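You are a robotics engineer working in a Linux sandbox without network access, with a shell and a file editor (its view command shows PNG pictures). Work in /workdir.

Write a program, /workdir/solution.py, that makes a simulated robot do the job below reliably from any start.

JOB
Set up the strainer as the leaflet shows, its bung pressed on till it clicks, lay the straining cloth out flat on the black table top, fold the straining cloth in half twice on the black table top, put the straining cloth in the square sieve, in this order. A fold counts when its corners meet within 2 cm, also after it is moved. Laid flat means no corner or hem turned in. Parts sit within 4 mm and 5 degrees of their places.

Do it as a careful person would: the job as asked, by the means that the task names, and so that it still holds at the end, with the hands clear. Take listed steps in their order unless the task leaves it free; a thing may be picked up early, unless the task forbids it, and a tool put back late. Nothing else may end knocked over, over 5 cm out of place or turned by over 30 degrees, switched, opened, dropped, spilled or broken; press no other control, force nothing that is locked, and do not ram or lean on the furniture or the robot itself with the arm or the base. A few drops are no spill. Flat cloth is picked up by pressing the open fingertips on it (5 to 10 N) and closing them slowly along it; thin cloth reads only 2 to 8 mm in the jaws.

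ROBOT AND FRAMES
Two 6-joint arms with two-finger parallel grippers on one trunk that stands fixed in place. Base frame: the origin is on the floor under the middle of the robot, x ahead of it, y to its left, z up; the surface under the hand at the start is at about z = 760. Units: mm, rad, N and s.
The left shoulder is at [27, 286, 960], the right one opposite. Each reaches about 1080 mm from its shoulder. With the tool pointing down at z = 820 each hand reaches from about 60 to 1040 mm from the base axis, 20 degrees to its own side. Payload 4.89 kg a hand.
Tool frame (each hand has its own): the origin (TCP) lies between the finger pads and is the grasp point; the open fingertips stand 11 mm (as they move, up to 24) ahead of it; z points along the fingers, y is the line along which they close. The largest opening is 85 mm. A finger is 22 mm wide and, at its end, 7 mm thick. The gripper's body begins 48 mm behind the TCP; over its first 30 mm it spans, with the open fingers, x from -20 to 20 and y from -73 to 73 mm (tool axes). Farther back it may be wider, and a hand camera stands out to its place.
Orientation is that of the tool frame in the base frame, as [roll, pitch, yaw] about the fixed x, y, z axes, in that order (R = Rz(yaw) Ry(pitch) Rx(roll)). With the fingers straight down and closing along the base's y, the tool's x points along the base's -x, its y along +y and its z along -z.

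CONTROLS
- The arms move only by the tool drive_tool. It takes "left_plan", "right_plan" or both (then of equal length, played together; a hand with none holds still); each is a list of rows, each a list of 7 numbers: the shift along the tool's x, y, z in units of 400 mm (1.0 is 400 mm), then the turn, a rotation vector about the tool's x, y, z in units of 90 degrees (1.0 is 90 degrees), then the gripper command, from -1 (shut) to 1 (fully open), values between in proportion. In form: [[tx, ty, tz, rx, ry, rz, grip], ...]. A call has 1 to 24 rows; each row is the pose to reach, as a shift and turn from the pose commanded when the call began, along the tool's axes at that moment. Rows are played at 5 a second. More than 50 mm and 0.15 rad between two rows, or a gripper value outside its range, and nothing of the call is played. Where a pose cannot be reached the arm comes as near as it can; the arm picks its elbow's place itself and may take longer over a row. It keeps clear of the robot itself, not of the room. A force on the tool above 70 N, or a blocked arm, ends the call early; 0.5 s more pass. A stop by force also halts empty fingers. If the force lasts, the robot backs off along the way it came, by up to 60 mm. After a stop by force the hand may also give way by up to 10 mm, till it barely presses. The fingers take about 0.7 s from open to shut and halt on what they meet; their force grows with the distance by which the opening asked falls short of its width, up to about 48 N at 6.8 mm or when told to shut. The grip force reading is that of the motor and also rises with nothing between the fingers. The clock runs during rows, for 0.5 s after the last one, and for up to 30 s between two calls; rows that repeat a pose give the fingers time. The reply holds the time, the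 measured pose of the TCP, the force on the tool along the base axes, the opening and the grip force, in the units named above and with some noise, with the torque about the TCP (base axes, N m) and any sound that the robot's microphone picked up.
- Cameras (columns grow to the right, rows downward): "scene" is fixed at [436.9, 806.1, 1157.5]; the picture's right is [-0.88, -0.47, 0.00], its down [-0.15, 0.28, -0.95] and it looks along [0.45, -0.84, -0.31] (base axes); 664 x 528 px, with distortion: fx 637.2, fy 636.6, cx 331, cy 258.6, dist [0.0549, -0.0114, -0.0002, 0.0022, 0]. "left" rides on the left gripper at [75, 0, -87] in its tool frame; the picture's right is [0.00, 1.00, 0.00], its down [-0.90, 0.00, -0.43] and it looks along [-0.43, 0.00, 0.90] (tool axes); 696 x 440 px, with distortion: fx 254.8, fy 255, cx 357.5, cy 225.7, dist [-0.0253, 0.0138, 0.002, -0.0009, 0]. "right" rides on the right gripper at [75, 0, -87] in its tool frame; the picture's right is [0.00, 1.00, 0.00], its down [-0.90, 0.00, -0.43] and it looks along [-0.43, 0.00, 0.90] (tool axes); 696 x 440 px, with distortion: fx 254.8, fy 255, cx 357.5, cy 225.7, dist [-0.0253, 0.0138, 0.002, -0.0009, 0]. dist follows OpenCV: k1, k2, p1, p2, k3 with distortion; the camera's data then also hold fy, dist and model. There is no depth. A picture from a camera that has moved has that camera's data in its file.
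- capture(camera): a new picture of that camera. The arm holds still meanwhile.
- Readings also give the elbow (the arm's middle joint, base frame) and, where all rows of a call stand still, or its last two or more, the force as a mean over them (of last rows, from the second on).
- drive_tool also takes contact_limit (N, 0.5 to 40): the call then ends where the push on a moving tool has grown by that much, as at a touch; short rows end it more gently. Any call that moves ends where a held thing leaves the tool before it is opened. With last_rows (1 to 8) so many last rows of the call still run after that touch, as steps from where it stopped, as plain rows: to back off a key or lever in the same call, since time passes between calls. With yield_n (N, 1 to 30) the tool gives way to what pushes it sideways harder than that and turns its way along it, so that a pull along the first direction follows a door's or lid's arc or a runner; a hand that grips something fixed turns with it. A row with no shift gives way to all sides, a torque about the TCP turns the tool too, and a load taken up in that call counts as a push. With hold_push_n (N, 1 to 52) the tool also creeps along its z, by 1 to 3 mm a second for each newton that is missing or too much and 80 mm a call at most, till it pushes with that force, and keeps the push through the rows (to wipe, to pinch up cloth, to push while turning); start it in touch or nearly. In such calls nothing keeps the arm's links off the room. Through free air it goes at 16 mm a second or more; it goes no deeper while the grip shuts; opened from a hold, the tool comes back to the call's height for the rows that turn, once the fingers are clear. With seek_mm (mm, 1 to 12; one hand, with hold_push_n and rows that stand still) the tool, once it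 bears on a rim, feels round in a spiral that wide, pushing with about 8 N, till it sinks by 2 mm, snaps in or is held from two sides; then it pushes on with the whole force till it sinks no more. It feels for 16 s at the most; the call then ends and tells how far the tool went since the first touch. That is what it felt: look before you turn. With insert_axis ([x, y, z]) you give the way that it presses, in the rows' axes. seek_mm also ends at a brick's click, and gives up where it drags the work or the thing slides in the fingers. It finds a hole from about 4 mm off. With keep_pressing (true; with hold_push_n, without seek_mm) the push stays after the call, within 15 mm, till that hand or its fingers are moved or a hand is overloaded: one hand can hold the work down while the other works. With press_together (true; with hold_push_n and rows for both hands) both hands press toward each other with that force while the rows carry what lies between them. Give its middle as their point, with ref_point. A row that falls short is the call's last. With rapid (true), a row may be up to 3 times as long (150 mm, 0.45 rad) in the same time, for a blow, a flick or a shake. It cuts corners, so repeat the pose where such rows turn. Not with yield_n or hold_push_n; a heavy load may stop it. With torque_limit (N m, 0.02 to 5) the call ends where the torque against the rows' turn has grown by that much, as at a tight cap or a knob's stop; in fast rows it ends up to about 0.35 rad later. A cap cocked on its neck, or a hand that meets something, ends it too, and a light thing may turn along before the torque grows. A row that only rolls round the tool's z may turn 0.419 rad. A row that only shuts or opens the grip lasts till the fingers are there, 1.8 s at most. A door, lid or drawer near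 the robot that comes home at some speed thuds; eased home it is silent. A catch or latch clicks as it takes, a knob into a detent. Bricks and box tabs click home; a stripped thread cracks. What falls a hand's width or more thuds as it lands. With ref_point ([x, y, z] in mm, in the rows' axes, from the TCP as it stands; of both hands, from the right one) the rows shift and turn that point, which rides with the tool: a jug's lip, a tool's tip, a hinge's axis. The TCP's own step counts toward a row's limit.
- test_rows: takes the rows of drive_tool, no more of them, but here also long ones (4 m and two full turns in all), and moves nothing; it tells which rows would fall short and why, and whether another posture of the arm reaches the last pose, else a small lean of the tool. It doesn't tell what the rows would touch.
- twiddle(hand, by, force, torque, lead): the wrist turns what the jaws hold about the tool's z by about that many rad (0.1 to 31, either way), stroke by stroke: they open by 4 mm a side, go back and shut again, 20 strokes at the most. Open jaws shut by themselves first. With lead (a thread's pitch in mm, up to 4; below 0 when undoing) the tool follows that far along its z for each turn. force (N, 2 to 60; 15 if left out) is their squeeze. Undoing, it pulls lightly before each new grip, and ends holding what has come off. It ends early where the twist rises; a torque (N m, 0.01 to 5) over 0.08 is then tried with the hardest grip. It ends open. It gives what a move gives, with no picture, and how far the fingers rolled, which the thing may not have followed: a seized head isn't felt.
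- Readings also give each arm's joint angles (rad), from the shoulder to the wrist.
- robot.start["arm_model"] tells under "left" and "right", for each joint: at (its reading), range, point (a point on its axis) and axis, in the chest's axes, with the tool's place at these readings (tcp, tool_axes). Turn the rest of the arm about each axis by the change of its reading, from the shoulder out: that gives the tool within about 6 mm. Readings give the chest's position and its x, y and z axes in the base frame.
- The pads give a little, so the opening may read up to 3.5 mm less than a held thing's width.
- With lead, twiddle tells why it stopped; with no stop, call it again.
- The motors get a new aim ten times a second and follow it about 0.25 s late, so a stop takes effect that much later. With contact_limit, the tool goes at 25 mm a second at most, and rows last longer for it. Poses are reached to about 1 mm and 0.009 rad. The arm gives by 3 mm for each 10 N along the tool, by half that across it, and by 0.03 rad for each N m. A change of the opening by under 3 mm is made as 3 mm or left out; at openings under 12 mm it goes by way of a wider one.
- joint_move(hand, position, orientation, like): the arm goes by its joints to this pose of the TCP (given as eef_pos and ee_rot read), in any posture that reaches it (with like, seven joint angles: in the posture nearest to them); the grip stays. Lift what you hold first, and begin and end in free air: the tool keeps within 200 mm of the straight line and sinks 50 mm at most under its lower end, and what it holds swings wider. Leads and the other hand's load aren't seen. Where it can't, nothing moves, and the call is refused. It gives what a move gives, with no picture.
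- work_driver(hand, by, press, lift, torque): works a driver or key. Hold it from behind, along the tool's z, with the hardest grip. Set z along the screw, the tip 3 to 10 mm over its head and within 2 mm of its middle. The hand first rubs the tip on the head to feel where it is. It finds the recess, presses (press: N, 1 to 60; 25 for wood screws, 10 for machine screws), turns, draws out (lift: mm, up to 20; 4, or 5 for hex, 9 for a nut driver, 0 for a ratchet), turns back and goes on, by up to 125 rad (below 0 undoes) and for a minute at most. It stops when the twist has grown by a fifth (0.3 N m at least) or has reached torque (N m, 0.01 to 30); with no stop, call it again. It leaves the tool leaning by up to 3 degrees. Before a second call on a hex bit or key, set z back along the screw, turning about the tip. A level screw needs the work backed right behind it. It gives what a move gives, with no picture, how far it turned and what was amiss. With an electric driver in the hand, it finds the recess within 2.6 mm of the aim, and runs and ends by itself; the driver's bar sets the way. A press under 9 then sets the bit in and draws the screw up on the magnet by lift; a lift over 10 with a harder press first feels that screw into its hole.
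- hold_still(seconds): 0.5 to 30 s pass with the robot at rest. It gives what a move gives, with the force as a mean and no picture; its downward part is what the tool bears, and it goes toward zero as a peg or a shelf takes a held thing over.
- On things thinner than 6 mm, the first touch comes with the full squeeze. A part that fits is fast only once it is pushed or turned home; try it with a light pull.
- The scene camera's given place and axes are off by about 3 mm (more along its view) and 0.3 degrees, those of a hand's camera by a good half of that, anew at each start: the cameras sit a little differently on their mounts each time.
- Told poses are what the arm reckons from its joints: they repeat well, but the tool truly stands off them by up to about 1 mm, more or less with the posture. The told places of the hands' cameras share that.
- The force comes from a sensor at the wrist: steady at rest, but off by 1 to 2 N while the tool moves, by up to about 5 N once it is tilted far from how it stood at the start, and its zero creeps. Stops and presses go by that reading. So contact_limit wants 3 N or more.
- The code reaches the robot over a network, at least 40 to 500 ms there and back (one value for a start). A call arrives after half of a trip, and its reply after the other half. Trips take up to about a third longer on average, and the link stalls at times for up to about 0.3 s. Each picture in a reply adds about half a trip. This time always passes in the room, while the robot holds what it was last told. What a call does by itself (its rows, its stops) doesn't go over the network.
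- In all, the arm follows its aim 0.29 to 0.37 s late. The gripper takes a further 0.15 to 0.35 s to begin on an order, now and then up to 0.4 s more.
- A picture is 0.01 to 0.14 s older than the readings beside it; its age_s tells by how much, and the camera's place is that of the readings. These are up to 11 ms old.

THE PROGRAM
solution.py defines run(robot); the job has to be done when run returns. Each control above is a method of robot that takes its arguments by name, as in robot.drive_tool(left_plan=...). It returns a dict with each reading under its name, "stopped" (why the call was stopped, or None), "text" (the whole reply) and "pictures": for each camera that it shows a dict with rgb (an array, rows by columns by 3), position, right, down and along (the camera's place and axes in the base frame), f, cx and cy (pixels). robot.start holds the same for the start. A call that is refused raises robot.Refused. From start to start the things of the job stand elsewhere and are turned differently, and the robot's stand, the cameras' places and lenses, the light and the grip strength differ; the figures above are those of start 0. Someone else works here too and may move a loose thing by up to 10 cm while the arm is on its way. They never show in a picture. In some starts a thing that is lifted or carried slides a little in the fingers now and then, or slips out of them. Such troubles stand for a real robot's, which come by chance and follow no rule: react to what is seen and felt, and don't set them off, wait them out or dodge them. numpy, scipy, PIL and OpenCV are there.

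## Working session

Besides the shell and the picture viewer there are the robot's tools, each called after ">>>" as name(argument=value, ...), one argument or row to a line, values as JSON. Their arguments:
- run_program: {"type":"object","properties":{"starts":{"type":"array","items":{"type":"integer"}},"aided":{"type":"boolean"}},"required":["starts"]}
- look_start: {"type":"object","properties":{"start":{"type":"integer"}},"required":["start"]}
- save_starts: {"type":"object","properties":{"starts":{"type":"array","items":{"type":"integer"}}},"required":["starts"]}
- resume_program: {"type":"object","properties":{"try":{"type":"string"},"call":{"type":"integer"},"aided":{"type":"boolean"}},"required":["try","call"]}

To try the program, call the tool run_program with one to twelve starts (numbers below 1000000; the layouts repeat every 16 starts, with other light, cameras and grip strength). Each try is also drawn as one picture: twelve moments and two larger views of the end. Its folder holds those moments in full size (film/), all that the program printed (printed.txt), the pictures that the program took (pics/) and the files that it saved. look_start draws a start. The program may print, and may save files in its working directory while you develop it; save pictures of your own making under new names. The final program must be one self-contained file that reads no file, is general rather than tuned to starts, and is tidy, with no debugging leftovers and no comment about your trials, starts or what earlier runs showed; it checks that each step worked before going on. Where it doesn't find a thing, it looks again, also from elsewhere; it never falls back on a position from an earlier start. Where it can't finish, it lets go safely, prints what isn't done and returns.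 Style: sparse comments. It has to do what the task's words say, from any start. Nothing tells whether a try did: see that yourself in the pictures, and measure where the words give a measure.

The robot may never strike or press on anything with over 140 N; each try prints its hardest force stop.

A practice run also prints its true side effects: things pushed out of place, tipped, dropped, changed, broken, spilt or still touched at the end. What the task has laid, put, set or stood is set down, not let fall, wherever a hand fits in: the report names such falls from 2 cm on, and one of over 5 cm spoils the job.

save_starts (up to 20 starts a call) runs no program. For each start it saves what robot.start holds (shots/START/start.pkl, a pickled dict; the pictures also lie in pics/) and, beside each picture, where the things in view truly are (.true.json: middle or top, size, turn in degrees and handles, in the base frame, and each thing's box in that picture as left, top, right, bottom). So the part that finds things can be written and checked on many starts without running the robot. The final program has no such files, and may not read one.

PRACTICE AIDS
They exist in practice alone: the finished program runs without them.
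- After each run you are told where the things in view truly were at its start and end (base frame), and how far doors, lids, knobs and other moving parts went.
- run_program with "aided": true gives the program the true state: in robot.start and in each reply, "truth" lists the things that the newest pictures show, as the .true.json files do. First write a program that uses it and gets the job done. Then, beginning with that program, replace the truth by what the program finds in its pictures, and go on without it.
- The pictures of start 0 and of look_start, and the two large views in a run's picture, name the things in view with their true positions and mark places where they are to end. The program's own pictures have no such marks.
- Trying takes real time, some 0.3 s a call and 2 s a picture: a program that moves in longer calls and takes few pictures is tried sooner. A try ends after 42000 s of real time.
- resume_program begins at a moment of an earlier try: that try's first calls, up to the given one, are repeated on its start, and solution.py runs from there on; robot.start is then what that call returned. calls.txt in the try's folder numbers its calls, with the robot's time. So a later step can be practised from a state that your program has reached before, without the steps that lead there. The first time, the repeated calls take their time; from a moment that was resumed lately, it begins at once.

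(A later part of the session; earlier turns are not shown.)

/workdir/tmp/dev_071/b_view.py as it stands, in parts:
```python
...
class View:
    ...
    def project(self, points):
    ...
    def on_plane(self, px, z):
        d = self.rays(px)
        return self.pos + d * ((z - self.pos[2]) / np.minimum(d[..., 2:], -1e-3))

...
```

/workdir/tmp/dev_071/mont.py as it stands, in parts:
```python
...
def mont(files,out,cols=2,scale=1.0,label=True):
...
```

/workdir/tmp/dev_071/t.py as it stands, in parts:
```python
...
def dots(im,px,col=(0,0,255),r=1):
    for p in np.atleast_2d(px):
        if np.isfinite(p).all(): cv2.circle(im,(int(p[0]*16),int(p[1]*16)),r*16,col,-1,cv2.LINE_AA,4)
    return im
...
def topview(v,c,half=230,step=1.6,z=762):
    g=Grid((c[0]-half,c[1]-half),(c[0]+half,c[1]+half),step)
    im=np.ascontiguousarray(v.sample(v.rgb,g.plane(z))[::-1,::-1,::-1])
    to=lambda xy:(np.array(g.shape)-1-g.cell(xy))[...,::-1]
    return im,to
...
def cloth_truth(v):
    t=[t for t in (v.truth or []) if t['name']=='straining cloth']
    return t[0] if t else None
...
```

>>> run_program(
  starts=[80,81,82,83,85,95],
  aided=true,
)

```text
start 80: the program ran to its end; ended at 1415 s after 546 calls; force stops 1, the hardest at 70 N; side effects: none; picture: runs/086_start80/film.png
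truly, at the start (base frame, mm): straining pan middle [820.0, 320.0, 790.0], turned 2.0 degrees; support bar middle [642.0, -408.0, 781.0], turned -94.0 degrees; support bar middle [688.0, -412.0, 781.0], turned -94.0 degrees; support bar middle [734.0, -415.0, 781.0], turned -94.0 degrees; square sieve middle [981.0, -441.0, 786.0], turned -36.0 degrees; drain bung middle [611.0, 17.0, 772.0], turned -37.0 degrees; straining cloth middle [704.0, -49.0, 781.0], its own corners [[677.0, -96.0, 761.0], [776.0, -86.0, 761.0], [753.0, -32.0, 826.0], [560.0, -20.0, 761.0]], 21% lying open; square sieve top [981.0, -441.0, 772.0], turned -36.0 degrees; sieve board middle [809.0, -421.0, 768.0], turned -94.0 degrees
truly, at the end (base frame, mm): straining pan middle [821.0, 320.0, 790.0], turned 2.0 degrees; support bar middle [822.0, 250.0, 803.0], turned -178.0 degrees; support bar middle [820.0, 321.0, 803.0], turned -178.0 degrees; support bar middle [819.0, 390.0, 803.0], turned -178.0 degrees; square sieve middle [822.0, 319.0, 827.0], turned 91.0 degrees; straining cloth middle [819.0, 322.0, 817.0], its own corners [[895.0, 398.0, 825.0], [875.0, 407.0, 823.0], [883.0, 409.0, 814.0], [891.0, 393.0, 814.0]], 26% lying open; black table top top [775.0, 0.0, 760.0], turned 0.0 degrees; square sieve top [822.0, 319.0, 813.0], turned 1.0 degrees; aluminium guide bar middle [800.0, 530.0, 769.0], turned -2.0 degrees; strainer leaflet middle [1070.0, 33.0, 893.0], turned -91.0 degrees

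start 81: the program ran to its end; ended at 755 s after 398 calls; force stops 1, the hardest at 70 N; side effects: none; picture: runs/086_start81/film.png
truly, at the start (base frame, mm): straining pan middle [667.0, 469.0, 790.0], turned -141.0 degrees; support bar middle [472.0, -221.0, 781.0], turned -104.0 degrees; support bar middle [516.0, -232.0, 781.0], turned -104.0 degrees; support bar middle [561.0, -243.0, 781.0], turned -104.0 degrees; square sieve middle [766.0, -334.0, 786.0], turned -81.0 degrees; drain bung middle [481.0, 263.0, 772.0], turned 53.0 degrees; straining cloth middle [673.0, 99.0, 778.0], its own corners [[666.0, 79.0, 761.0], [748.0, 36.0, 774.0], [768.0, 136.0, 761.0], [573.0, 140.0, 761.0]], 28% lying open; black table top top [675.0, 150.0, 760.0], turned 0.0 degrees; square sieve top [766.0, -334.0, 772.0], turned -81.0 degrees; sieve board middle [635.0, -261.0, 768.0], turned -104.0 degrees; aluminium guide bar middle [700.0, 680.0, 769.0], turned -2.0 degrees
truly, at the end (base frame, mm): straining pan middle [667.0, 469.0, 790.0], turned -141.0 degrees; support bar middle [712.0, 414.0, 803.0], turned -141.0 degrees; support bar middle [666.0, 469.0, 803.0], turned -141.0 degrees; support bar middle [622.0, 523.0, 803.0], turned -141.0 degrees; square sieve middle [669.0, 469.0, 827.0], turned -51.0 degrees; straining cloth middle [606.0, 106.0, 762.0], its own corners [[681.0, 264.0, 772.0], [678.0, 261.0, 770.0], [679.0, -51.0, 761.0], [676.0, -49.0, 762.0]], 50% lying open; black table top top [675.0, 150.0, 760.0], turned 0.0 degrees; square sieve top [669.0, 469.0, 813.0], turned -141.0 degrees; sieve board middle [635.0, -261.0, 768.0], turned -104.0 degrees
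RuntimeError: dev cap

start 82: the program ran to its end; ended at 1532 s after 701 calls; force stops 1, the hardest at 85 N; side effects: none; picture: runs/086_start82/film.png
truly, at the start (base frame, mm): straining pan middle [644.0, 215.0, 790.0], turned -148.0 degrees; support bar middle [463.0, -385.0, 781.0], turned -103.0 degrees; support bar middle [507.0, -395.0, 781.0], turned -103.0 degrees; support bar middle [552.0, -406.0, 781.0], turned -103.0 degrees; square sieve middle [790.0, -474.0, 786.0], turned -160.0 degrees; drain bung middle [479.0, -12.0, 772.0], turned 13.0 degrees; straining cloth middle [682.0, -127.0, 779.0], its own corners [[639.0, -157.0, 761.0], [704.0, -183.0, 761.0], [796.0, -110.0, 761.0], [562.0, -32.0, 761.0]], 35% lying open; black table top top [675.0, -50.0, 760.0], turned 0.0 degrees; square sieve top [790.0, -474.0, 772.0], turned -160.0 degrees; sieve board middle [626.0, -423.0, 768.0], turned -103.0 degrees; aluminium guide bar middle [700.0, 480.0, 769.0], turned -2.0 degrees
truly, at the end (base frame, mm): straining pan middle [718.0, 211.0, 790.0], turned -125.0 degrees; support bar middle [717.0, 211.0, 803.0], turned -125.0 degrees; support bar middle [660.0, 250.0, 803.0], turned -125.0 degrees; support bar middle [775.0, 171.0, 803.0], turned -125.0 degrees; square sieve middle [719.0, 210.0, 827.0], turned -124.0 degrees; straining cloth middle [453.0, -90.0, 763.0], its own corners [[339.0, 77.0, 761.0], [298.0, -222.0, 761.0], [582.0, -260.0, 761.0], [597.0, 43.0, 761.0]], 86% lying open; black table top top [675.0, -50.0, 760.0], turned 0.0 degrees; square sieve top [719.0, 210.0, 813.0], turned -124.0 degrees; sieve board middle [626.0, -423.0, 768.0], turned -103.0 degrees

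start 83: the program ran to its end; ended at 1476 s after 656 calls; force stops 0; side effects: none; picture: runs/086_start83/film.png
truly, at the start (base frame, mm): straining pan middle [806.0, 313.0, 790.0], turned 170.0 degrees; support bar middle [518.0, -417.0, 781.0], turned -77.0 degrees; support bar middle [563.0, -406.0, 781.0], turned -77.0 degrees; support bar middle [608.0, -396.0, 781.0], turned -77.0 degrees; square sieve middle [835.0, -387.0, 786.0], turned -166.0 degrees; drain bung middle [940.0, 148.0, 772.0], turned 103.0 degrees; straining cloth middle [765.0, -6.0, 777.0], its own corners [[744.0, -32.0, 761.0], [857.0, -81.0, 776.0], [890.0, 14.0, 762.0], [640.0, 73.0, 761.0]], 33% lying open; black table top top [775.0, 50.0, 760.0], turned 0.0 degrees; square sieve top [835.0, -387.0, 772.0], turned -166.0 degrees; sieve board middle [682.0, -378.0, 768.0], turned -77.0 degrees
truly, at the end (base frame, mm): straining pan middle [807.0, 320.0, 790.0], turned 169.0 degrees; support bar middle [820.0, 388.0, 803.0], turned 169.0 degrees; support bar middle [806.0, 319.0, 803.0], turned 169.0 degrees; support bar middle [793.0, 251.0, 803.0], turned 169.0 degrees; square sieve middle [807.0, 320.0, 827.0], turned 168.0 degrees; straining cloth middle [601.0, 26.0, 771.0], its own corners [[665.0, -137.0, 770.0], [618.0, 21.0, 760.0], [516.0, 213.0, 761.0], [624.0, -56.0, 782.0]], 32% lying open; black table top top [775.0, 50.0, 760.0], turned 0.0 degrees; square sieve top [807.0, 320.0, 813.0], turned 168.0 degrees; sieve board middle [682.0, -378.0, 768.0], turned -77.0 degrees

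start 85: the program ran to its end; ended at 1045 s after 502 calls; force stops 0; side effects: none; picture: runs/086_start85/film.png
truly, at the start (base frame, mm): straining pan middle [739.0, 355.0, 790.0], turned -43.0 degrees; support bar middle [519.0, -435.0, 781.0], turned -74.0 degrees; support bar middle [563.0, -423.0, 781.0], turned -74.0 degrees; support bar middle [608.0, -410.0, 781.0], turned -74.0 degrees; square sieve middle [842.0, -354.0, 786.0], turned -122.0 degrees; drain bung middle [936.0, 157.0, 772.0], turned -37.0 degrees; straining cloth middle [765.0, -47.0, 778.0], its own corners [[754.0, -77.0, 761.0], [856.0, -104.0, 765.0], [773.0, 38.0, 761.0], [611.0, -46.0, 761.0]], 34% lying open; black table top top [775.0, 50.0, 760.0], turned 0.0 degrees; square sieve top [842.0, -354.0, 772.0], turned -122.0 degrees; aluminium guide bar middle [800.0, 580.0, 769.0], turned -2.0 degrees; sieve board middle [681.0, -390.0, 768.0], turned -74.0 degrees
truly, at the end (base frame, mm): straining pan middle [739.0, 355.0, 790.0], turned -43.0 degrees; support bar middle [692.0, 303.0, 803.0], turned -43.0 degrees; support bar middle [739.0, 356.0, 803.0], turned -43.0 degrees; support bar middle [787.0, 407.0, 803.0], turned -43.0 degrees; square sieve middle [740.0, 354.0, 827.0], turned -43.0 degrees; straining cloth middle [590.0, 15.0, 765.0], its own corners [[397.0, 31.0, 761.0], [573.0, -185.0, 761.0], [616.0, 3.0, 761.0], [566.0, 70.0, 761.0]], 69% lying open; black table top top [775.0, 50.0, 760.0], turned 0.0 degrees; square sieve top [740.0, 354.0, 813.0], turned -43.0 degrees; sieve board middle [681.0, -390.0, 768.0], turned -74.0 degrees
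RuntimeError: dev cap

start 95: the program ran to its end; ended at 1377 s after 565 calls; force stops 0; side effects: none; picture: runs/086_start95/film.png
truly, at the start (base frame, mm): straining pan middle [678.0, 359.0, 790.0], turned 85.0 degrees; support bar middle [358.0, -166.0, 781.0], turned -95.0 degrees; support bar middle [404.0, -170.0, 781.0], turned -95.0 degrees; support bar middle [450.0, -175.0, 781.0], turned -95.0 degrees; square sieve middle [673.0, -222.0, 786.0], turned -9.0 degrees; drain bung middle [418.0, 138.0, 772.0], turned 112.0 degrees; straining cloth middle [678.0, 65.0, 781.0], its own corners [[641.0, 51.0, 761.0], [699.0, -25.0, 760.0], [730.0, 62.0, 802.0], [581.0, 173.0, 761.0]], 21% lying open; black table top top [625.0, 100.0, 760.0], turned 0.0 degrees; square sieve top [673.0, -222.0, 772.0], turned -9.0 degrees; sieve board middle [525.0, -182.0, 768.0], turned -95.0 degrees
truly, at the end (base frame, mm): straining pan middle [677.0, 360.0, 790.0], turned 85.0 degrees; support bar middle [746.0, 353.0, 803.0], turned -96.0 degrees; support bar middle [677.0, 360.0, 803.0], turned -95.0 degrees; support bar middle [608.0, 371.0, 814.0], turned -96.0 degrees; square sieve middle [677.0, 362.0, 838.0], turned -7.0 degrees; straining cloth middle [387.0, 152.0, 762.0], its own corners [[537.0, -14.0, 763.0], [224.0, 7.0, 762.0], [237.0, 319.0, 764.0], [541.0, 297.0, 766.0]], 97% lying open; black table top top [625.0, 100.0, 760.0], turned 0.0 degrees; square sieve top [677.0, 361.0, 824.0], turned 83.0 degrees; sieve board middle [525.0, -185.0, 768.0], turned -95.0 degrees; strainer leaflet middle [920.0, 94.0, 893.0], turned -92.0 degrees
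```

```bash
cd /workdir; dev/lg2 086 80 81 82 83 85 95 | cut -c1-200
```

```text
== 80

194 p58 677,-97 776,-86 752,-33^ 559,-22 o0.22 a0.22 |hem st0 r707,-122 l780,-29 w4.3/1.9 sp266 away@724,4
216 p61 699,-119 678,115 629,15 510,-106 o0.55 a0.57 |pair st0 r537,-96 l737,-132 w1.7/2.9 !the left hand can't get there
234 p63 697,-118 704,-31 584,-91 524,-99^ o0.31 a0.31 |hem st0 r579,-51 l728,-20 w1.2/1.9 sp173 tow@413,4
254 p66 656,145 443,96 465,-67 577,-125 o0.57 a0.58 |bulge st0 r640,119 l460,137 w1.9/1.9 sp200 away@724,4
275 p69 667,-107 691,118 527,48 489,-93 o0.6 a0.62 |pair st1 #1 l512,-72 r698,-92 w0.7/2.4 !the cloth isn't in the fingers
299 p71 554,-168^ 491,22^ 648,99 575,-101 o0.33 a0.33 |bulge st0 l630,79 r478,-0 w1.9/3.1 sp209 tow@413,4
319 p74 645,-69 407,-83^ 411,140 621,117 o0.59 a0.60 |pair st0 r637,-104 l614,92 w1.7/1.7 sp223 away@724,4
339 p77 744,-84 451,-63^ 450,182 746,158 o0.84 a0.86 S310/267/300/277 b7 s15 |pair st0 r722,145 l473,166 w1.9/1.9 sp220 away@724,4
361 p80 448,-170 433,135^ 735,159 746,-149 o0.95 a0.99 S307/309/308/311 b5 s7 |fold 1 r598,-138 l586,128 w1.9/1.9 sp271 tow@437,61
379 p83 575,-98 577,212 578,218 575,-94 o0.5 a0.52 S158/320/161/318 b5 s4 |fold 2 l502,61 r560,60 w2.9/560.0/-81.0/762.0 w4.8 sp129 tow@442,61 !sieve [823.01 318.79 843.55   0.02   0.     0.  ] 1.0
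409 p90 601,-17 573,-6 582,7 557,-47 o0.31 GAP60 a0.30 |pair st0 r589,5 l452,124 w1.7/1.9 sp164 away@724,4 !stopped in row 5 (right hand): the held thing left the tool; the commanded pose is now the
437 p93 620,68^ 574,54 643,106 496,-22 o0.25 a0.24 |pair st0 l542,171 r488,13 w1.9/1.7 sp226 tow@413,4
457 p96 610,-5 415,128 531,125 402,-121 o0.39 a0.40 |pair st0 r424,-100 l582,-7 w1.9/1.7 sp237 away@724,4
478 p99 744,166 441,141 456,-166 754,-144 o0.95 a0.98 S306/308/309/307 b5 s8 |fold 1 r607,-130 l594,134 w1.9/1.9 sp271 tow@437,61
496 p102 576,216 573,210 572,-99 576,-95 o0.5 a0.51 S156/320/159/316 b7 s4 |fold 2 l502,61 r560,60 w3.1/581.0/181.0/773.0 w3.6 sp126 tow@442,61 !sieve [823.28 318.62 843.33   0.02   0.     0.01] 1.0
526 p109 563,-33 572,-19 580,-14 559,-25 o0.27 GAP27 a0.27 S161/158/160/155 b7 s8 |transfer l410,53 w1.9 !in sieve [154. 163. 164. 158.] 1.0375366364576784 0.0 (array([2.57, 1.88, 5.92, 3.86]), 6. !FI
== 81

184 p59 666,79 748,36^ 768,136 573,140 o0.28 a0.28 |bulge st0 l578,145 r742,127 w1.7/2.1 sp211 away@628,112
205 p62 347,274 388,-39 623,-2 637,238 o0.79 a0.81 |pair st0 l362,251 r398,-10 w0.0/1.7 !the fingers didn't get hold of the cloth
221 p64 342,285 377,-28 611,-11 635,241 o0.85 a0.87 S266/257/302/308 b3 s22 |pair st0 r611,239 l371,272 w2.1/2.1 sp214 away@628,112
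242 p67 632,269 328,195 382,-44 661,-35 o0.87 a0.89 S281/319/314/277 b14 s26 |pair st1 r611,251 l356,192 w1.7/1.7 sp247 away@628,112
263 p70 643,-16 610,238 347,267 349,-33 o0.9 a0.92 S293/277/286/307 b5 s11 |smooth
278 p72 639,-54 630,242 345,265 332,-41 o0.97 a0.99 S315/310/309/312 b9 s8 |smooth
293 p74 640,-58 638,236 344,266 332,-43 o0.97 a1.00 S317/312/312/314 b12 s13 |pair st0 r356,-29 l618,-42 w1.7/2.1 sp242 away@628,112
315 p77 655,260 345,266 337,-45 642,-46 o0.99 a1.01 S313/312/310/317 b10 s8 |smooth
330 p79 655,263 339,267 335,-46 644,-51 o1.0 a1.02 S315/315/317/318 b6 s5 |fold 1 r491,-27 l497,246 w2.1/2.1 sp272 tow@539,109x1.0/2.0/0.7
348 p82 681,264 678,261 679,-51 676,-49 o0.5 a0.52 S159/320/161/319 b4 s3 |fold 2 !no way to reach the cloth
355 p84 681,264 678,261 679,-51 676,-49 o0.5 a0.52 S159/319/161/317 b5 s4 |fold 2 !no way to reach the cloth
362 p86 681,264 678,261 679,-51 676,-49 o0.5 a0.52 S160/320/162/318 b6 s5 |fold 2 !no way to reach the cloth
369 p88 681,264 678,261 679,-51 676,-49 o0.5 a0.52 S159/319/161/318 b4 s4 |fold 2 !no way to reach the cloth
376 p90 681,264 678,261 679,-51 676,-49 o0.5 a0.52 S160/321/161/318 b5 s4 |fold 2 !no way to reach the cloth
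383 p92 681,264 678,261 679,-51 676,-49 o0.5 a0.52 S159/320/161/318 b5 s4 |fold 2 !no way to reach the cloth
390 p94 681,264 678,261 679,-51 676,-49 o0.5 a0.52 S159/319/161/318 b5 s4 |fold 2 !no way to reach the cloth
397 p96 681,264 678,261 679,-51 676,-49 o0.5 a0.52 S159/321/162/319 b6 s4 |fold 2 !no way to reach the cloth !    if _S["mishaps"] > _S.get("cap", 8): raise RuntimeError("dev cap") !RuntimeError: dev 
== 82

269 p91 639,-157 704,-183 796,-110 562,-32 o0.35 a0.35 |hem st0 r579,-41 l697,-19 w1.6/1.6 sp119 tow@354,-69x1.0/4.0/0.0
289 p94 572,-205 561,-79 476,27 346,-155 o0.44 a0.45 |pair st0 r366,-153 l559,-176 w1.6/1.6 sp227 away@571,-83
311 p97 614,32 315,68 269,-240 561,-248 o0.96 a0.97 S299/304/308/308 b10 s12 |smooth
326 p99 614,34 305,76 268,-238 567,-261 o0.99 a0.99 S313/313/320/317 b12 s9 |pair st0 r590,24 l328,59 w1.2/0.0 !the fingers didn't get hold of the cloth
344 p101 587,57 283,79 267,-237 565,-241 o0.97 a0.98 S311/311/309/317 b14 s10 |pair st0 r559,36 l311,60 w1.6/1.9 sp221 away@571,-83
366 p104 599,-227 575,73 272,66 288,-246 o0.99 a1.00 S312/313/316/315 b10 s12 |smooth
381 p106 603,-224 577,73 273,70 290,-243 o0.99 a1.00 cut S313/311/317/317 b12 s12 |pair st1 r317,-229 l576,-213 w0.9/1.6 sp415 away@738,-121x0.85/5.0/0.0 !stopped in row 4 (left hand): the force on th
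412 p111 399,208 460,64 326,50 501,220^ o0.32 a0.30 cut |bulge st0 r358,54 l395,181 w1.2/4.3 sp388 tow@372,-72x1.0/4.0/0.0
433 p114 406,132 412,-78 352,-288 424,-41 o0.3 a0.27 |bulge st1 r356,-260 l439,-65 w2.8/5.6 sp235 away@571,-83
456 p119 376,148 545,10 585,-225 543,46 o0.38 a0.36 cut |hem st0 r574,-198 l565,7 w1.9/3.1 sp205 away@571,-83
479 p124 397,184^ 546,21 570,-211 556,50 o0.41 a0.39 cut |bulge st1 r558,-186 l473,33 w1.9/1.9 sp254 tow@354,-69x1.0/4.0/0.0
498 p127 417,148 432,6 342,-215 442,2 o0.35 a0.34 |hem st2 l413,130 r488,33 w3.7/1.6 sp125 away@571,-83
518 p130 621,-7 471,-60 272,-191 508,-148 o0.47 a0.46 |hem st0 l299,-174 r463,-189 w1.6/1.6 sp162 tow@287,-83
541 p135 508,-174 528,-15 263,21 317,-193 o0.7 a0.69 cut |bulge st0 l520,-212 r325,-221 w1.9/4.0 sp208 away@571,-83
562 p138 522,38 383,64 316,-228 565,-202 o0.71 a0.72 |pair st1 l390,40 r337,-207 w1.9/1.6 sp238 tow@287,-83
581 p141 520,27 284,69 267,-227 551,-194 o0.89 a0.91 S285/265/278/310 b14 s29 |pair st0 r296,-215 l529,-178 w1.9/1.9 sp212 away@571,-83
603 p144 321,113 276,-178 579,-234 583,58 o0.91 a0.93 S309/291/299/295 b8 s17 |smooth
618 p146 315,114 270,-185 578,-233 603,71 o0.96 a0.97 cut S314/294/314/309 b6 s13 |pair st0 r298,-177 l556,-214 w0.0/1.6 !the fingers didn't get hold of the cloth
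634 p148 321,112 263,-188 565,-241 607,57 o0.95 a0.96 cut S309/298/316/308 b9 s8 |smooth
649 p150 318,113 262,-188 566,-244 607,57 o0.96 a0.97 cut S312/307/316/310 b10 s7 |smooth
664 p152 316,114 263,-189 568,-246 606,57 o0.96 a0.97 cut S310/307/319/311 b10 s8 |hem st1 l332,90 r294,-159 w1.9/0.0 !the fingers didn't get hold of the cloth
680 p154 314,116 252,-184 558,-240 595,63 o0.96 a0.97 cut S307/307/313/307 b12 s12 |hem st1 l326,89 r286,-150 w1.6/1.6 sp251 tow@354,-69x1.0/4.0/0.0 !Stopped: no success with the cloth. Not done: spre
== 83

204 p66 744,-32 857,-81^ 890,14 640,73 o0.33 a0.33 |pair st0 r861,24 l667,77 w1.6/1.6 sp221 away@724,10
226 p69 433,170 428,-144 743,-146 726,155 o0.95 a0.98 S317/291/308/315 b5 s11 |smooth
241 p71 442,173 439,-142 754,-130 742,167 o0.97 a0.99 S320/294/306/317 b4 s12 |pair st0 r463,-125 l729,-116 w0.8/1.6 sp258 away@724,10
263 p74 447,-140 686,-128 747,172 435,169 o0.9 a0.94 S272/314/312/313 b6 s9 |pair st1 r706,-104 l731,153 w1.6/0.5 !the cloth isn't in the fingers
286 p76 557,47 608,-86^ 574,86 490,136 o0.37 a0.37 |pair st0 r597,-104 l495,105 w2.3/1.6 sp270 away@724,10
306 p79 660,-96 747,-142^ 768,91 726,190 o0.39 a0.39 |pair st1 #1 l643,109 r692,-127 w1.6/2.1 sp264 tow@416,13
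325 p82 558,-78 451,-136 531,89 463,167 o0.35 a0.34 |pair st2 r544,-51 l491,154 w1.6/1.3 sp234 away@724,10
345 p85 723,-156 411,-109 477,193 694,146 o0.88 a0.90 S318/307/242/307 b6 s9 |pair st0 r438,-98 l700,-137 w1.6/1.6 sp236 away@724,10
367 p88 750,170 745,-135 438,-128 437,175 o0.96 a0.99 S312/309/314/307 b7 s8 |fold 1 r595,-108 l595,156 w1.6/2.1 sp265 tow@437,61
385 p91 579,209 578,-93 578,-93 577,216 o0.49 a0.51 S160/310/160/317 b5 s4 |fold 2 r503,61 l561,62 w3.6/594.0/161.0/773.0 w2.9 sp121 tow@442,61 !sieve [807.23 320.16 843.95  -0.21   0.    -0.  ] 1.0 !
421 p101 527,146 580,145 584,147 556,137 o0.28 GAP57 a0.28 S178/154/171/155 b6 s4 |pair st0 r443,3 l571,19 w3.9/4.7 sp111 away@724,16
444 p104 578,22 602,88 600,93 609,16 o0.27 a0.27 |hem st1 l619,72 r742,53 w2.1/0.0 !the fingers didn't get hold of the cloth
460 p106 578,22 600,83 600,83 608,12 o0.27 a0.26 |pair st1 r725,-52 l620,58 w3.6/2.1 sp137 away@724,16
481 p109 600,39 752,99 600,77 614,32 o0.21 a0.21 |bulge st2 l618,16 r715,-59 w5.2/3.6 sp117 tow@416,22
500 p112 422,106 556,11 455,135 434,90 o0.21 a0.20 |pair st3 r385,4 l537,-10 w0.0/0.0 !the fingers didn't get hold of the cloth
516 p114 431,110 560,25 463,137 443,93 o0.22 a0.21 |bulge st3 l535,15 r417,-29 w0.8/2.3 sp413 away@712,1x0.85/1.0/0.0
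538 p117 528,-196 617,-143 553,-75 549,-167 o0.22 a0.21 |hem st4 r563,-189 w2.9
556 p119 575,-179 480,27 509,-69 581,-98 o0.25 a0.25 |hem st5 r597,-108 l585,8 w3.6/1.6 sp146 away@724,16
576 p122 628,-97 534,89^ 527,86 609,-67 o0.33 a0.33 |pair st0 r723,-57 l621,136 w0.0/2.1 !the fingers didn't get hold of the cloth
592 p124 624,-101 534,104^ 517,91 594,-57 o0.35 a0.35 |pair st0 r720,-50 l618,144 w0.0/2.1 !the fingers didn't get hold of the cloth
608 p126 623,-96 533,110^ 515,95 588,-50 o0.35 a0.35 |pair st0 r716,-43 l616,147 w2.1/2.1 sp173 away@724,16
628 p129 634,-132 649,126 583,172 589,-136 o0.5 a0.53 |pair st0 l596,151 r601,-109 w1.6/0.5 sp253 tow@416,22 !the cloth isn't in the fingers !Stopped: no success with the cloth. Not done: spread the c
== 85

279 p93 754,-77 856,-104 773,38 611,-46 o0.34 a0.35 |pair st0 #1 l639,-37 r756,-77 w1.2/2.8 sp126 tow@413,7
299 p96 422,-63 538,-160 582,8 406,104 o0.37 a0.37 |bulge st1 l558,-6 r526,-152 w2.0/2.0 sp252 away@703,4
319 p99 441,-165 739,-141 741,146 434,146 o0.91 a0.94 S308/295/306/312 b9 s21 |smooth
334 p101 437,-165 748,-149 740,158 424,150 o1.0 a1.01 S317/311/319/318 b6 s9 |fold 1 r594,-139 l584,131 w1.6/2.0 sp272 tow@437,61
352 p104 579,-94 577,-87 579,222 579,221 o0.49 a0.52 S160/320/161/318 b5 s5 |fold 2 l503,62 r561,63 w3.6/584.0/-63.0/761.0 w2.8 sp114 tow@442,61 !sieve [740.16 353.63 844.24   0.82  -0.    -0.  ] 1.0
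382 p111 567,-22 556,-21 569,-23 572,-22 o0.25 GAP16 a0.25 S156/162/144/156 b4 s6 |transfer l417,60 w1.6 !in sieve [191. 197.  97. 179.] 1.0178822589679486 0.2869822485207101 (array([4.11, 0.75, 3 l72
419 p116 639,-10 590,7 522,95 578,114 o0.3 a0.30 |pair st0 r622,11 l521,195 w1.2/2.4 sp222 away@703,4
439 p119 418,31 649,-152 629,32 587,95 o0.69 a0.71 |pair st0 r446,23 l657,-123 w0.0/1.6 !the fingers didn't get hold of the cloth
455 p121 418,33 652,-163 628,23 585,94 o0.69 a0.72 |pair st0 r450,25 l657,-129 w1.6/2.0 !the left hand can't get there !while setting the cloth down: the right hand can't get there !while lifting clea
== 95

141 p44 641,51 699,-25 730,62^ 581,173 o0.21 a0.22 |hem st0 l607,165 r665,49 w1.1/1.9 sp196 tow@300,135x1.0/1.0/0.0
161 p47 273,32 370,-31 345,50^ 312,179 o0.25 a0.24 |bulge st1 r387,6 l311,197 w3.5/2.4 sp276 away@519,171x1.0/15.0/0.0 !the left hand can't get there
184 p50 385,155 369,80 252,253^ 317,331 o0.28 a0.29 |pair st1 r370,116 l359,349 w2.7/2.4 sp225 away@520,157x1.0/2.0/0.0
207 p55 350,38 533,-11 409,192 466,295^ o0.5 a0.51 cut |hem st0 r373,54 l433,257 w1.9/1.6 sp216 tow@318,132x1.0/3.0/0.0
226 p58 284,4 554,-45 623,245 345,299^ o0.87 a0.89 cut S275/294/296/297 b4 s14 |smooth !no way to reach the cloth
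233 p60 284,4 554,-45 623,245 345,299^ o0.87 a0.89 cut S276/297/296/295 b4 s14 |pair st0 r311,20 l529,-23 w1.6/1.6 sp239 away@520,139
255 p63 542,2 543,295 246,317 245,20^ o0.94 a0.97 cut S305/291/304/304 b11 s12 |pair st0 r524,268 l262,292 w1.9/0.0 !the fingers didn't get hold of the cloth
271 p65 539,7 550,301 250,336 239,38^ o0.95 a0.98 cut S314/291/307/305 b11 s12 |pair st0 r253,51 l506,25 w1.9/1.9 sp224 away@520,139
293 p68 526,297 229,278 245,-34 550,-2 o0.97 a0.99 S312/297/305/316 b7 s10 |smooth
308 p70 548,294 236,265 265,-47 576,-14 o0.99 a1.01 cut S320/310/313/319 b6 s8 |fold 1 r418,-9 l392,260 w1.9/1.6 sp272 tow@419,147x1.0/16.0/0.55
326 p73 620,211 620,211 462,-60^ 462,-55^ o0.52 a0.52 cut S156/309/159/320 b3 s7 |fold 2 l471,117 r522,89 w6.8/602.0/191.0/761.0 w3.5 sp114 tow@442,82 !sieve [675.86 357.17 844.27   1.47  -0.    -0.  
355 p80 565,4 570,7 597,12 549,-10 o0.27 GAP53 a0.27 |pair st0 r580,36 l441,142 w0.0/3.5 !the fingers didn't get hold of the cloth
371 p82 560,9 569,8 596,14 552,-11 o0.27 GAP51 a0.28 |pair st0 r448,19 l565,123 w4.1/2.7 sp144 away@520,157x1.0/2.0/0.0
393 p85 571,161 574,179 485,202 445,162 o0.24 a0.24 |hem st1 l424,123 r541,74 w1.9/3.2 sp118 tow@318,132x1.0/3.0/0.0
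413 p88 399,55^ 411,63^ 436,19 393,74 o0.27 a0.26 |pair st2 r443,48 l416,181 w1.9/1.9 sp305 away@520,139
435 p91 548,188 477,190 513,-26 290,89 o0.45 a0.45 |pair st0 l498,274 r309,108 w3.2/1.6 sp258 tow@318,132x1.0/3.0/0.0
454 p94 412,206^ 418,278 464,55 276,-10 o0.4 a0.40 |pair st1 r304,-8 l433,52 w0.0/1.1 !the fingers didn't get hold of the cloth
470 p96 412,206^ 418,278 460,49 272,-7 o0.4 a0.41 |pair st1 r297,9 l429,63 w1.6/1.6 sp224 away@520,139
492 p99 236,-6 247,304 551,296 519,-4 o0.94 a0.98 cut S297/311/304/312 b16 s15 |pair st0 l257,280 r248,20 w1.6/2.4 sp236 tow@318,132x1.0/3.0/0.0
512 p102 283,-21 325,280 610,253 558,-42 o0.89 a0.91 cut S287/291/295/285 b6 s19 |smooth
527 p104 244,10 305,310 603,255^ 551,-40 o0.96 a0.99 cut S316/284/308/300 b3 s24 |pair st1 r268,21 l529,-25 w1.6/1.9 sp238 away@520,139
549 p107 535,1 226,9 246,323 537,301 o0.95 a0.98 cut S311/290/300/316 b6 s8 |smooth !Stopped: no success with the cloth. Not done: spread the cloth, fold it twice and put it i
```

```bash
cd /workdir
for s in 80 83 85 95; do echo == $s; grep -A24 "ACT fold 2" runs/086_start$s/log.txt | grep -E "truth|ACT|pinched" | cut -c1-150 | awk '!seen[$0]++' | head -24; done
```

```text
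== 80
[379 946s p83] ACT fold 2
[386 966s p84]    truth [[560, -81, 761], [567, 192, 761], [567, 197, 768], [561, -77, 764]] 796.0 0.42 [273   8 274   5]
[389 977s p85]    truth [[560, -81, 762], [574, 185, 761], [574, 191, 765], [567, -65, 762]] 792.0 0.41 [266   7 256  17]
[389 977s p85] pinched 2.9 [[560. -81. 762.]
[392 995s p85] pinched 4.8
[395 1004s p86]    truth [[538, -13, 770], [537, -4, 801], [547, 12, 795], [537, -38, 811]] 950.0 0.08 [32 19 53 48]
[496 1267s p102] ACT fold 2
[503 1288s p103]    truth [[564, 198, 772], [562, 192, 769], [553, -84, 761], [559, -80, 761]] 801.0 0.42 [  7 276   7 278]
[506 1303s p104]    truth [[581, 181, 773], [576, 180, 768], [558, -81, 763], [570, -66, 761]] 800.0 0.41 [  7 261  19 247]
[506 1303s p104] pinched 3.1 [[581. 181. 773.]
[509 1322s p104] pinched 3.6
[512 1330s p105]    truth [[560, -28, 813], [557, -9, 803], [543, -7, 791], [543, -17, 813]] 964.0 0.07 [21 18 24 20]
== 83
[385 850s p91] ACT fold 2
[392 866s p92]    truth [[573, 187, 771], [572, -72, 763], [573, -72, 762], [571, 194, 764]] 794.0 0.42 [259   1 266  10]
[395 880s p93]    truth [[594, 161, 773], [572, -72, 763], [572, -72, 762], [594, 166, 763]] 795.0 0.41 [234   1 239  11]
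[395 880s p93] pinched 3.6 [[594. 161. 773.]
[398 892s p93] pinched 2.9
[401 900s p94]    truth [[524, 145, 836], [548, 143, 792], [542, 143, 789], [518, 134, 818]] 961.0 0.07 [50  6 38 21]
[410 918s p95]    truth [[527, 146, 762], [580, 145, 763], [584, 147, 762], [556, 137, 761]] 781.0 0.28 [53  4 29 30]
[412 921s p96]    truth [[527, 146, 762], [580, 145, 763], [584, 147, 762], [556, 137, 761]] 781.0 0.28 [53  4 29 30]
[414 924s p97]    truth [[527, 146, 762], [580, 145, 763], [584, 147, 762], [556, 137, 761]] 781.0 0.28 [53  4 29 30]
[416 927s p98]    truth [[527, 146, 762], [580, 145, 763], [584, 147, 762], [556, 137, 761]] 781.0 0.28 [53  4 29 30]
[418 930s p99]    truth [[527, 146, 762], [580, 145, 763], [584, 147, 762], [556, 137, 761]] 781.0 0.28 [53  4 29 30]
[420 934s p100]    truth [[527, 146, 762], [580, 145, 763], [584, 147, 762], [556, 137, 761]] 781.0 0.28 [53  4 29 30]
[421 934s p101]    truth [[527, 146, 762], [580, 145, 763], [584, 147, 762], [556, 137, 761]] 781.0 0.28 [53  4 29 30]
== 85
[352 711s p104] ACT fold 2
[359 730s p105]    truth [[574, -73, 761], [572, -65, 762], [574, 198, 763], [574, 198, 761]] 790.0 0.42 [  8 263   2 271]
[362 744s p106]    truth [[584, -63, 761], [582, -55, 762], [585, 188, 763], [585, 188, 761]] 793.0 0.42 [  8 243   2 251]
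[362 744s p106] pinched 3.6 [[584. -63. 761.]
[365 765s p106] pinched 2.8
[368 774s p107]    truth [[533, -22, 807], [535, -18, 815], [552, -26, 807], [550, -22, 803]] 961.0 0.06 [ 9 20  6 17]
[377 793s p108]    truth [[567, -22, 761], [556, -21, 761], [569, -23, 764], [572, -22, 762]] 782.0 0.25 [11 13  3  5]
[379 796s p109]    truth [[567, -22, 761], [556, -21, 761], [569, -23, 764], [572, -22, 762]] 782.0 0.25 [11 13  3  5]
[381 800s p110]    truth [[567, -22, 761], [556, -21, 761], [569, -23, 764], [572, -22, 762]] 782.0 0.25 [11 13  3  5]
[382 800s p111]    truth [[567, -22, 761], [556, -21, 761], [569, -23, 764], [572, -22, 762]] 782.0 0.25 [11 13  3  5]
[382 800s p111] ACT transfer
[389 817s p111] pinched 1.6
[390 817s p112]    truth [[583, -25, 761], [572, -24, 761], [586, -26, 764], [587, -25, 762]] 783.0 0.24 [11 14  2  4]
[392 822s p113]    truth [[518, 7, 794], [530, 14, 799], [553, 0, 790], [538, -6, 793]] 961.0 0.08 [14 28 16 23]
[401 853s p114]    truth [[603, 305, 801], [655, 344, 827], [654, 324, 832], [693, 234, 777]] 858.0 0.29 [ 70  20 112 117]
== 95
[326 786s p73] ACT fold 2
[332 801s p74]    truth [[596, 212, 763], [596, 211, 761], [461, -42, 761], [462, -36, 766]] 797.0 0.44 [  2 286   7 281]
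[335 816s p75]    truth [[602, 191, 761], [602, 193, 761], [460, -42, 761], [486, -21, 763]] 796.0 0.42 [  2 274  33 241]
[335 816s p75] pinched 6.8 [[602. 191. 761.]
[338 833s p75] pinched 3.5
[341 841s p76]    truth [[547, 3, 811], [545, 8, 804], [538, 15, 773], [522, -2, 819]] 960.0 0.06 [ 8 32 51 26]
[350 861s p77]    truth [[565, 4, 764], [570, 7, 761], [597, 12, 761], [549, -10, 763]] 782.0 0.27 [ 6 27 52 21]
[352 864s p78]    truth [[565, 4, 764], [570, 7, 761], [597, 12, 761], [549, -10, 763]] 782.0 0.27 [ 6 27 52 21]
[354 869s p79]    truth [[565, 4, 764], [570, 7, 761], [597, 12, 761], [549, -10, 763]] 782.0 0.27 [ 6 27 52 21]
[355 869s p80]    truth [[565, 4, 764], [570, 7, 761], [597, 12, 761], [549, -10, 763]] 782.0 0.27 [ 6 27 52 21]
[355 869s p80] ACT pair st0 2
[361 883s p80] pinched [('right', 0.0), ('left', 3.5)]
[370 900s p81]    truth [[560, 9, 768], [569, 8, 763], [596, 14, 761], [552, -11, 765]] 779.0 0.27 [10 27 50 21]
[371 900s p82]    truth [[560, 9, 768], [569, 8, 763], [596, 14, 761], [552, -11, 765]] 779.0 0.27 [10 27 50 21]
```

```bash
cd /workdir; dev/py <<'E'
ims=[]
for s in (80,83,85,95):
    r=Run(f'086_start{s}')
    for n,m in enumerate(r.meta):
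        if m.get('tag')=='arch':
            for k in (n+1,n+2,n+3):
                v=r[k];t=cloth_truth(v);c=v.project(np.array(t['centre']));sz=220;px=330
                im=cv2.resize(cv2.getRectSubPix(bgr(v),(sz,sz),(float(c[0]),float(c[1]))),(px,px),interpolation=cv2.INTER_CUBIC)
                for i,q in enumerate(np.array(t['own_corners'])):
                    p=(v.project(q)-c)*px/sz+px/2;dots(im,p,(0,0,255),2)
                cv2.putText(im,f"{s} p{k} {v.meta.get('tag')}",(3,14),0,.5,(0,255,255),1);ims.append(im)
            k=next(j for j in range(n+3,len(r)) if r.meta[j].get('tag')=='see')+2
            v=r[k];t=cloth_truth(v);im,to=topview(v,t['centre'],130,260/330)
            for i,q in enumerate(t['own_corners']):
                p=to(v.on_plane(v.project(np.array(q)),762));dots(im,p,(0,0,255),2);cv2.putText(im,str(i),(int(p[0])+3,int(p[1])-3),0,.45,(255,0,0),1)
            ims.append(cv2.resize(im,(330,330)))
mont(ims,'/workdir/tmp/a.png',4,1)
E
```

```text
(no output)
```

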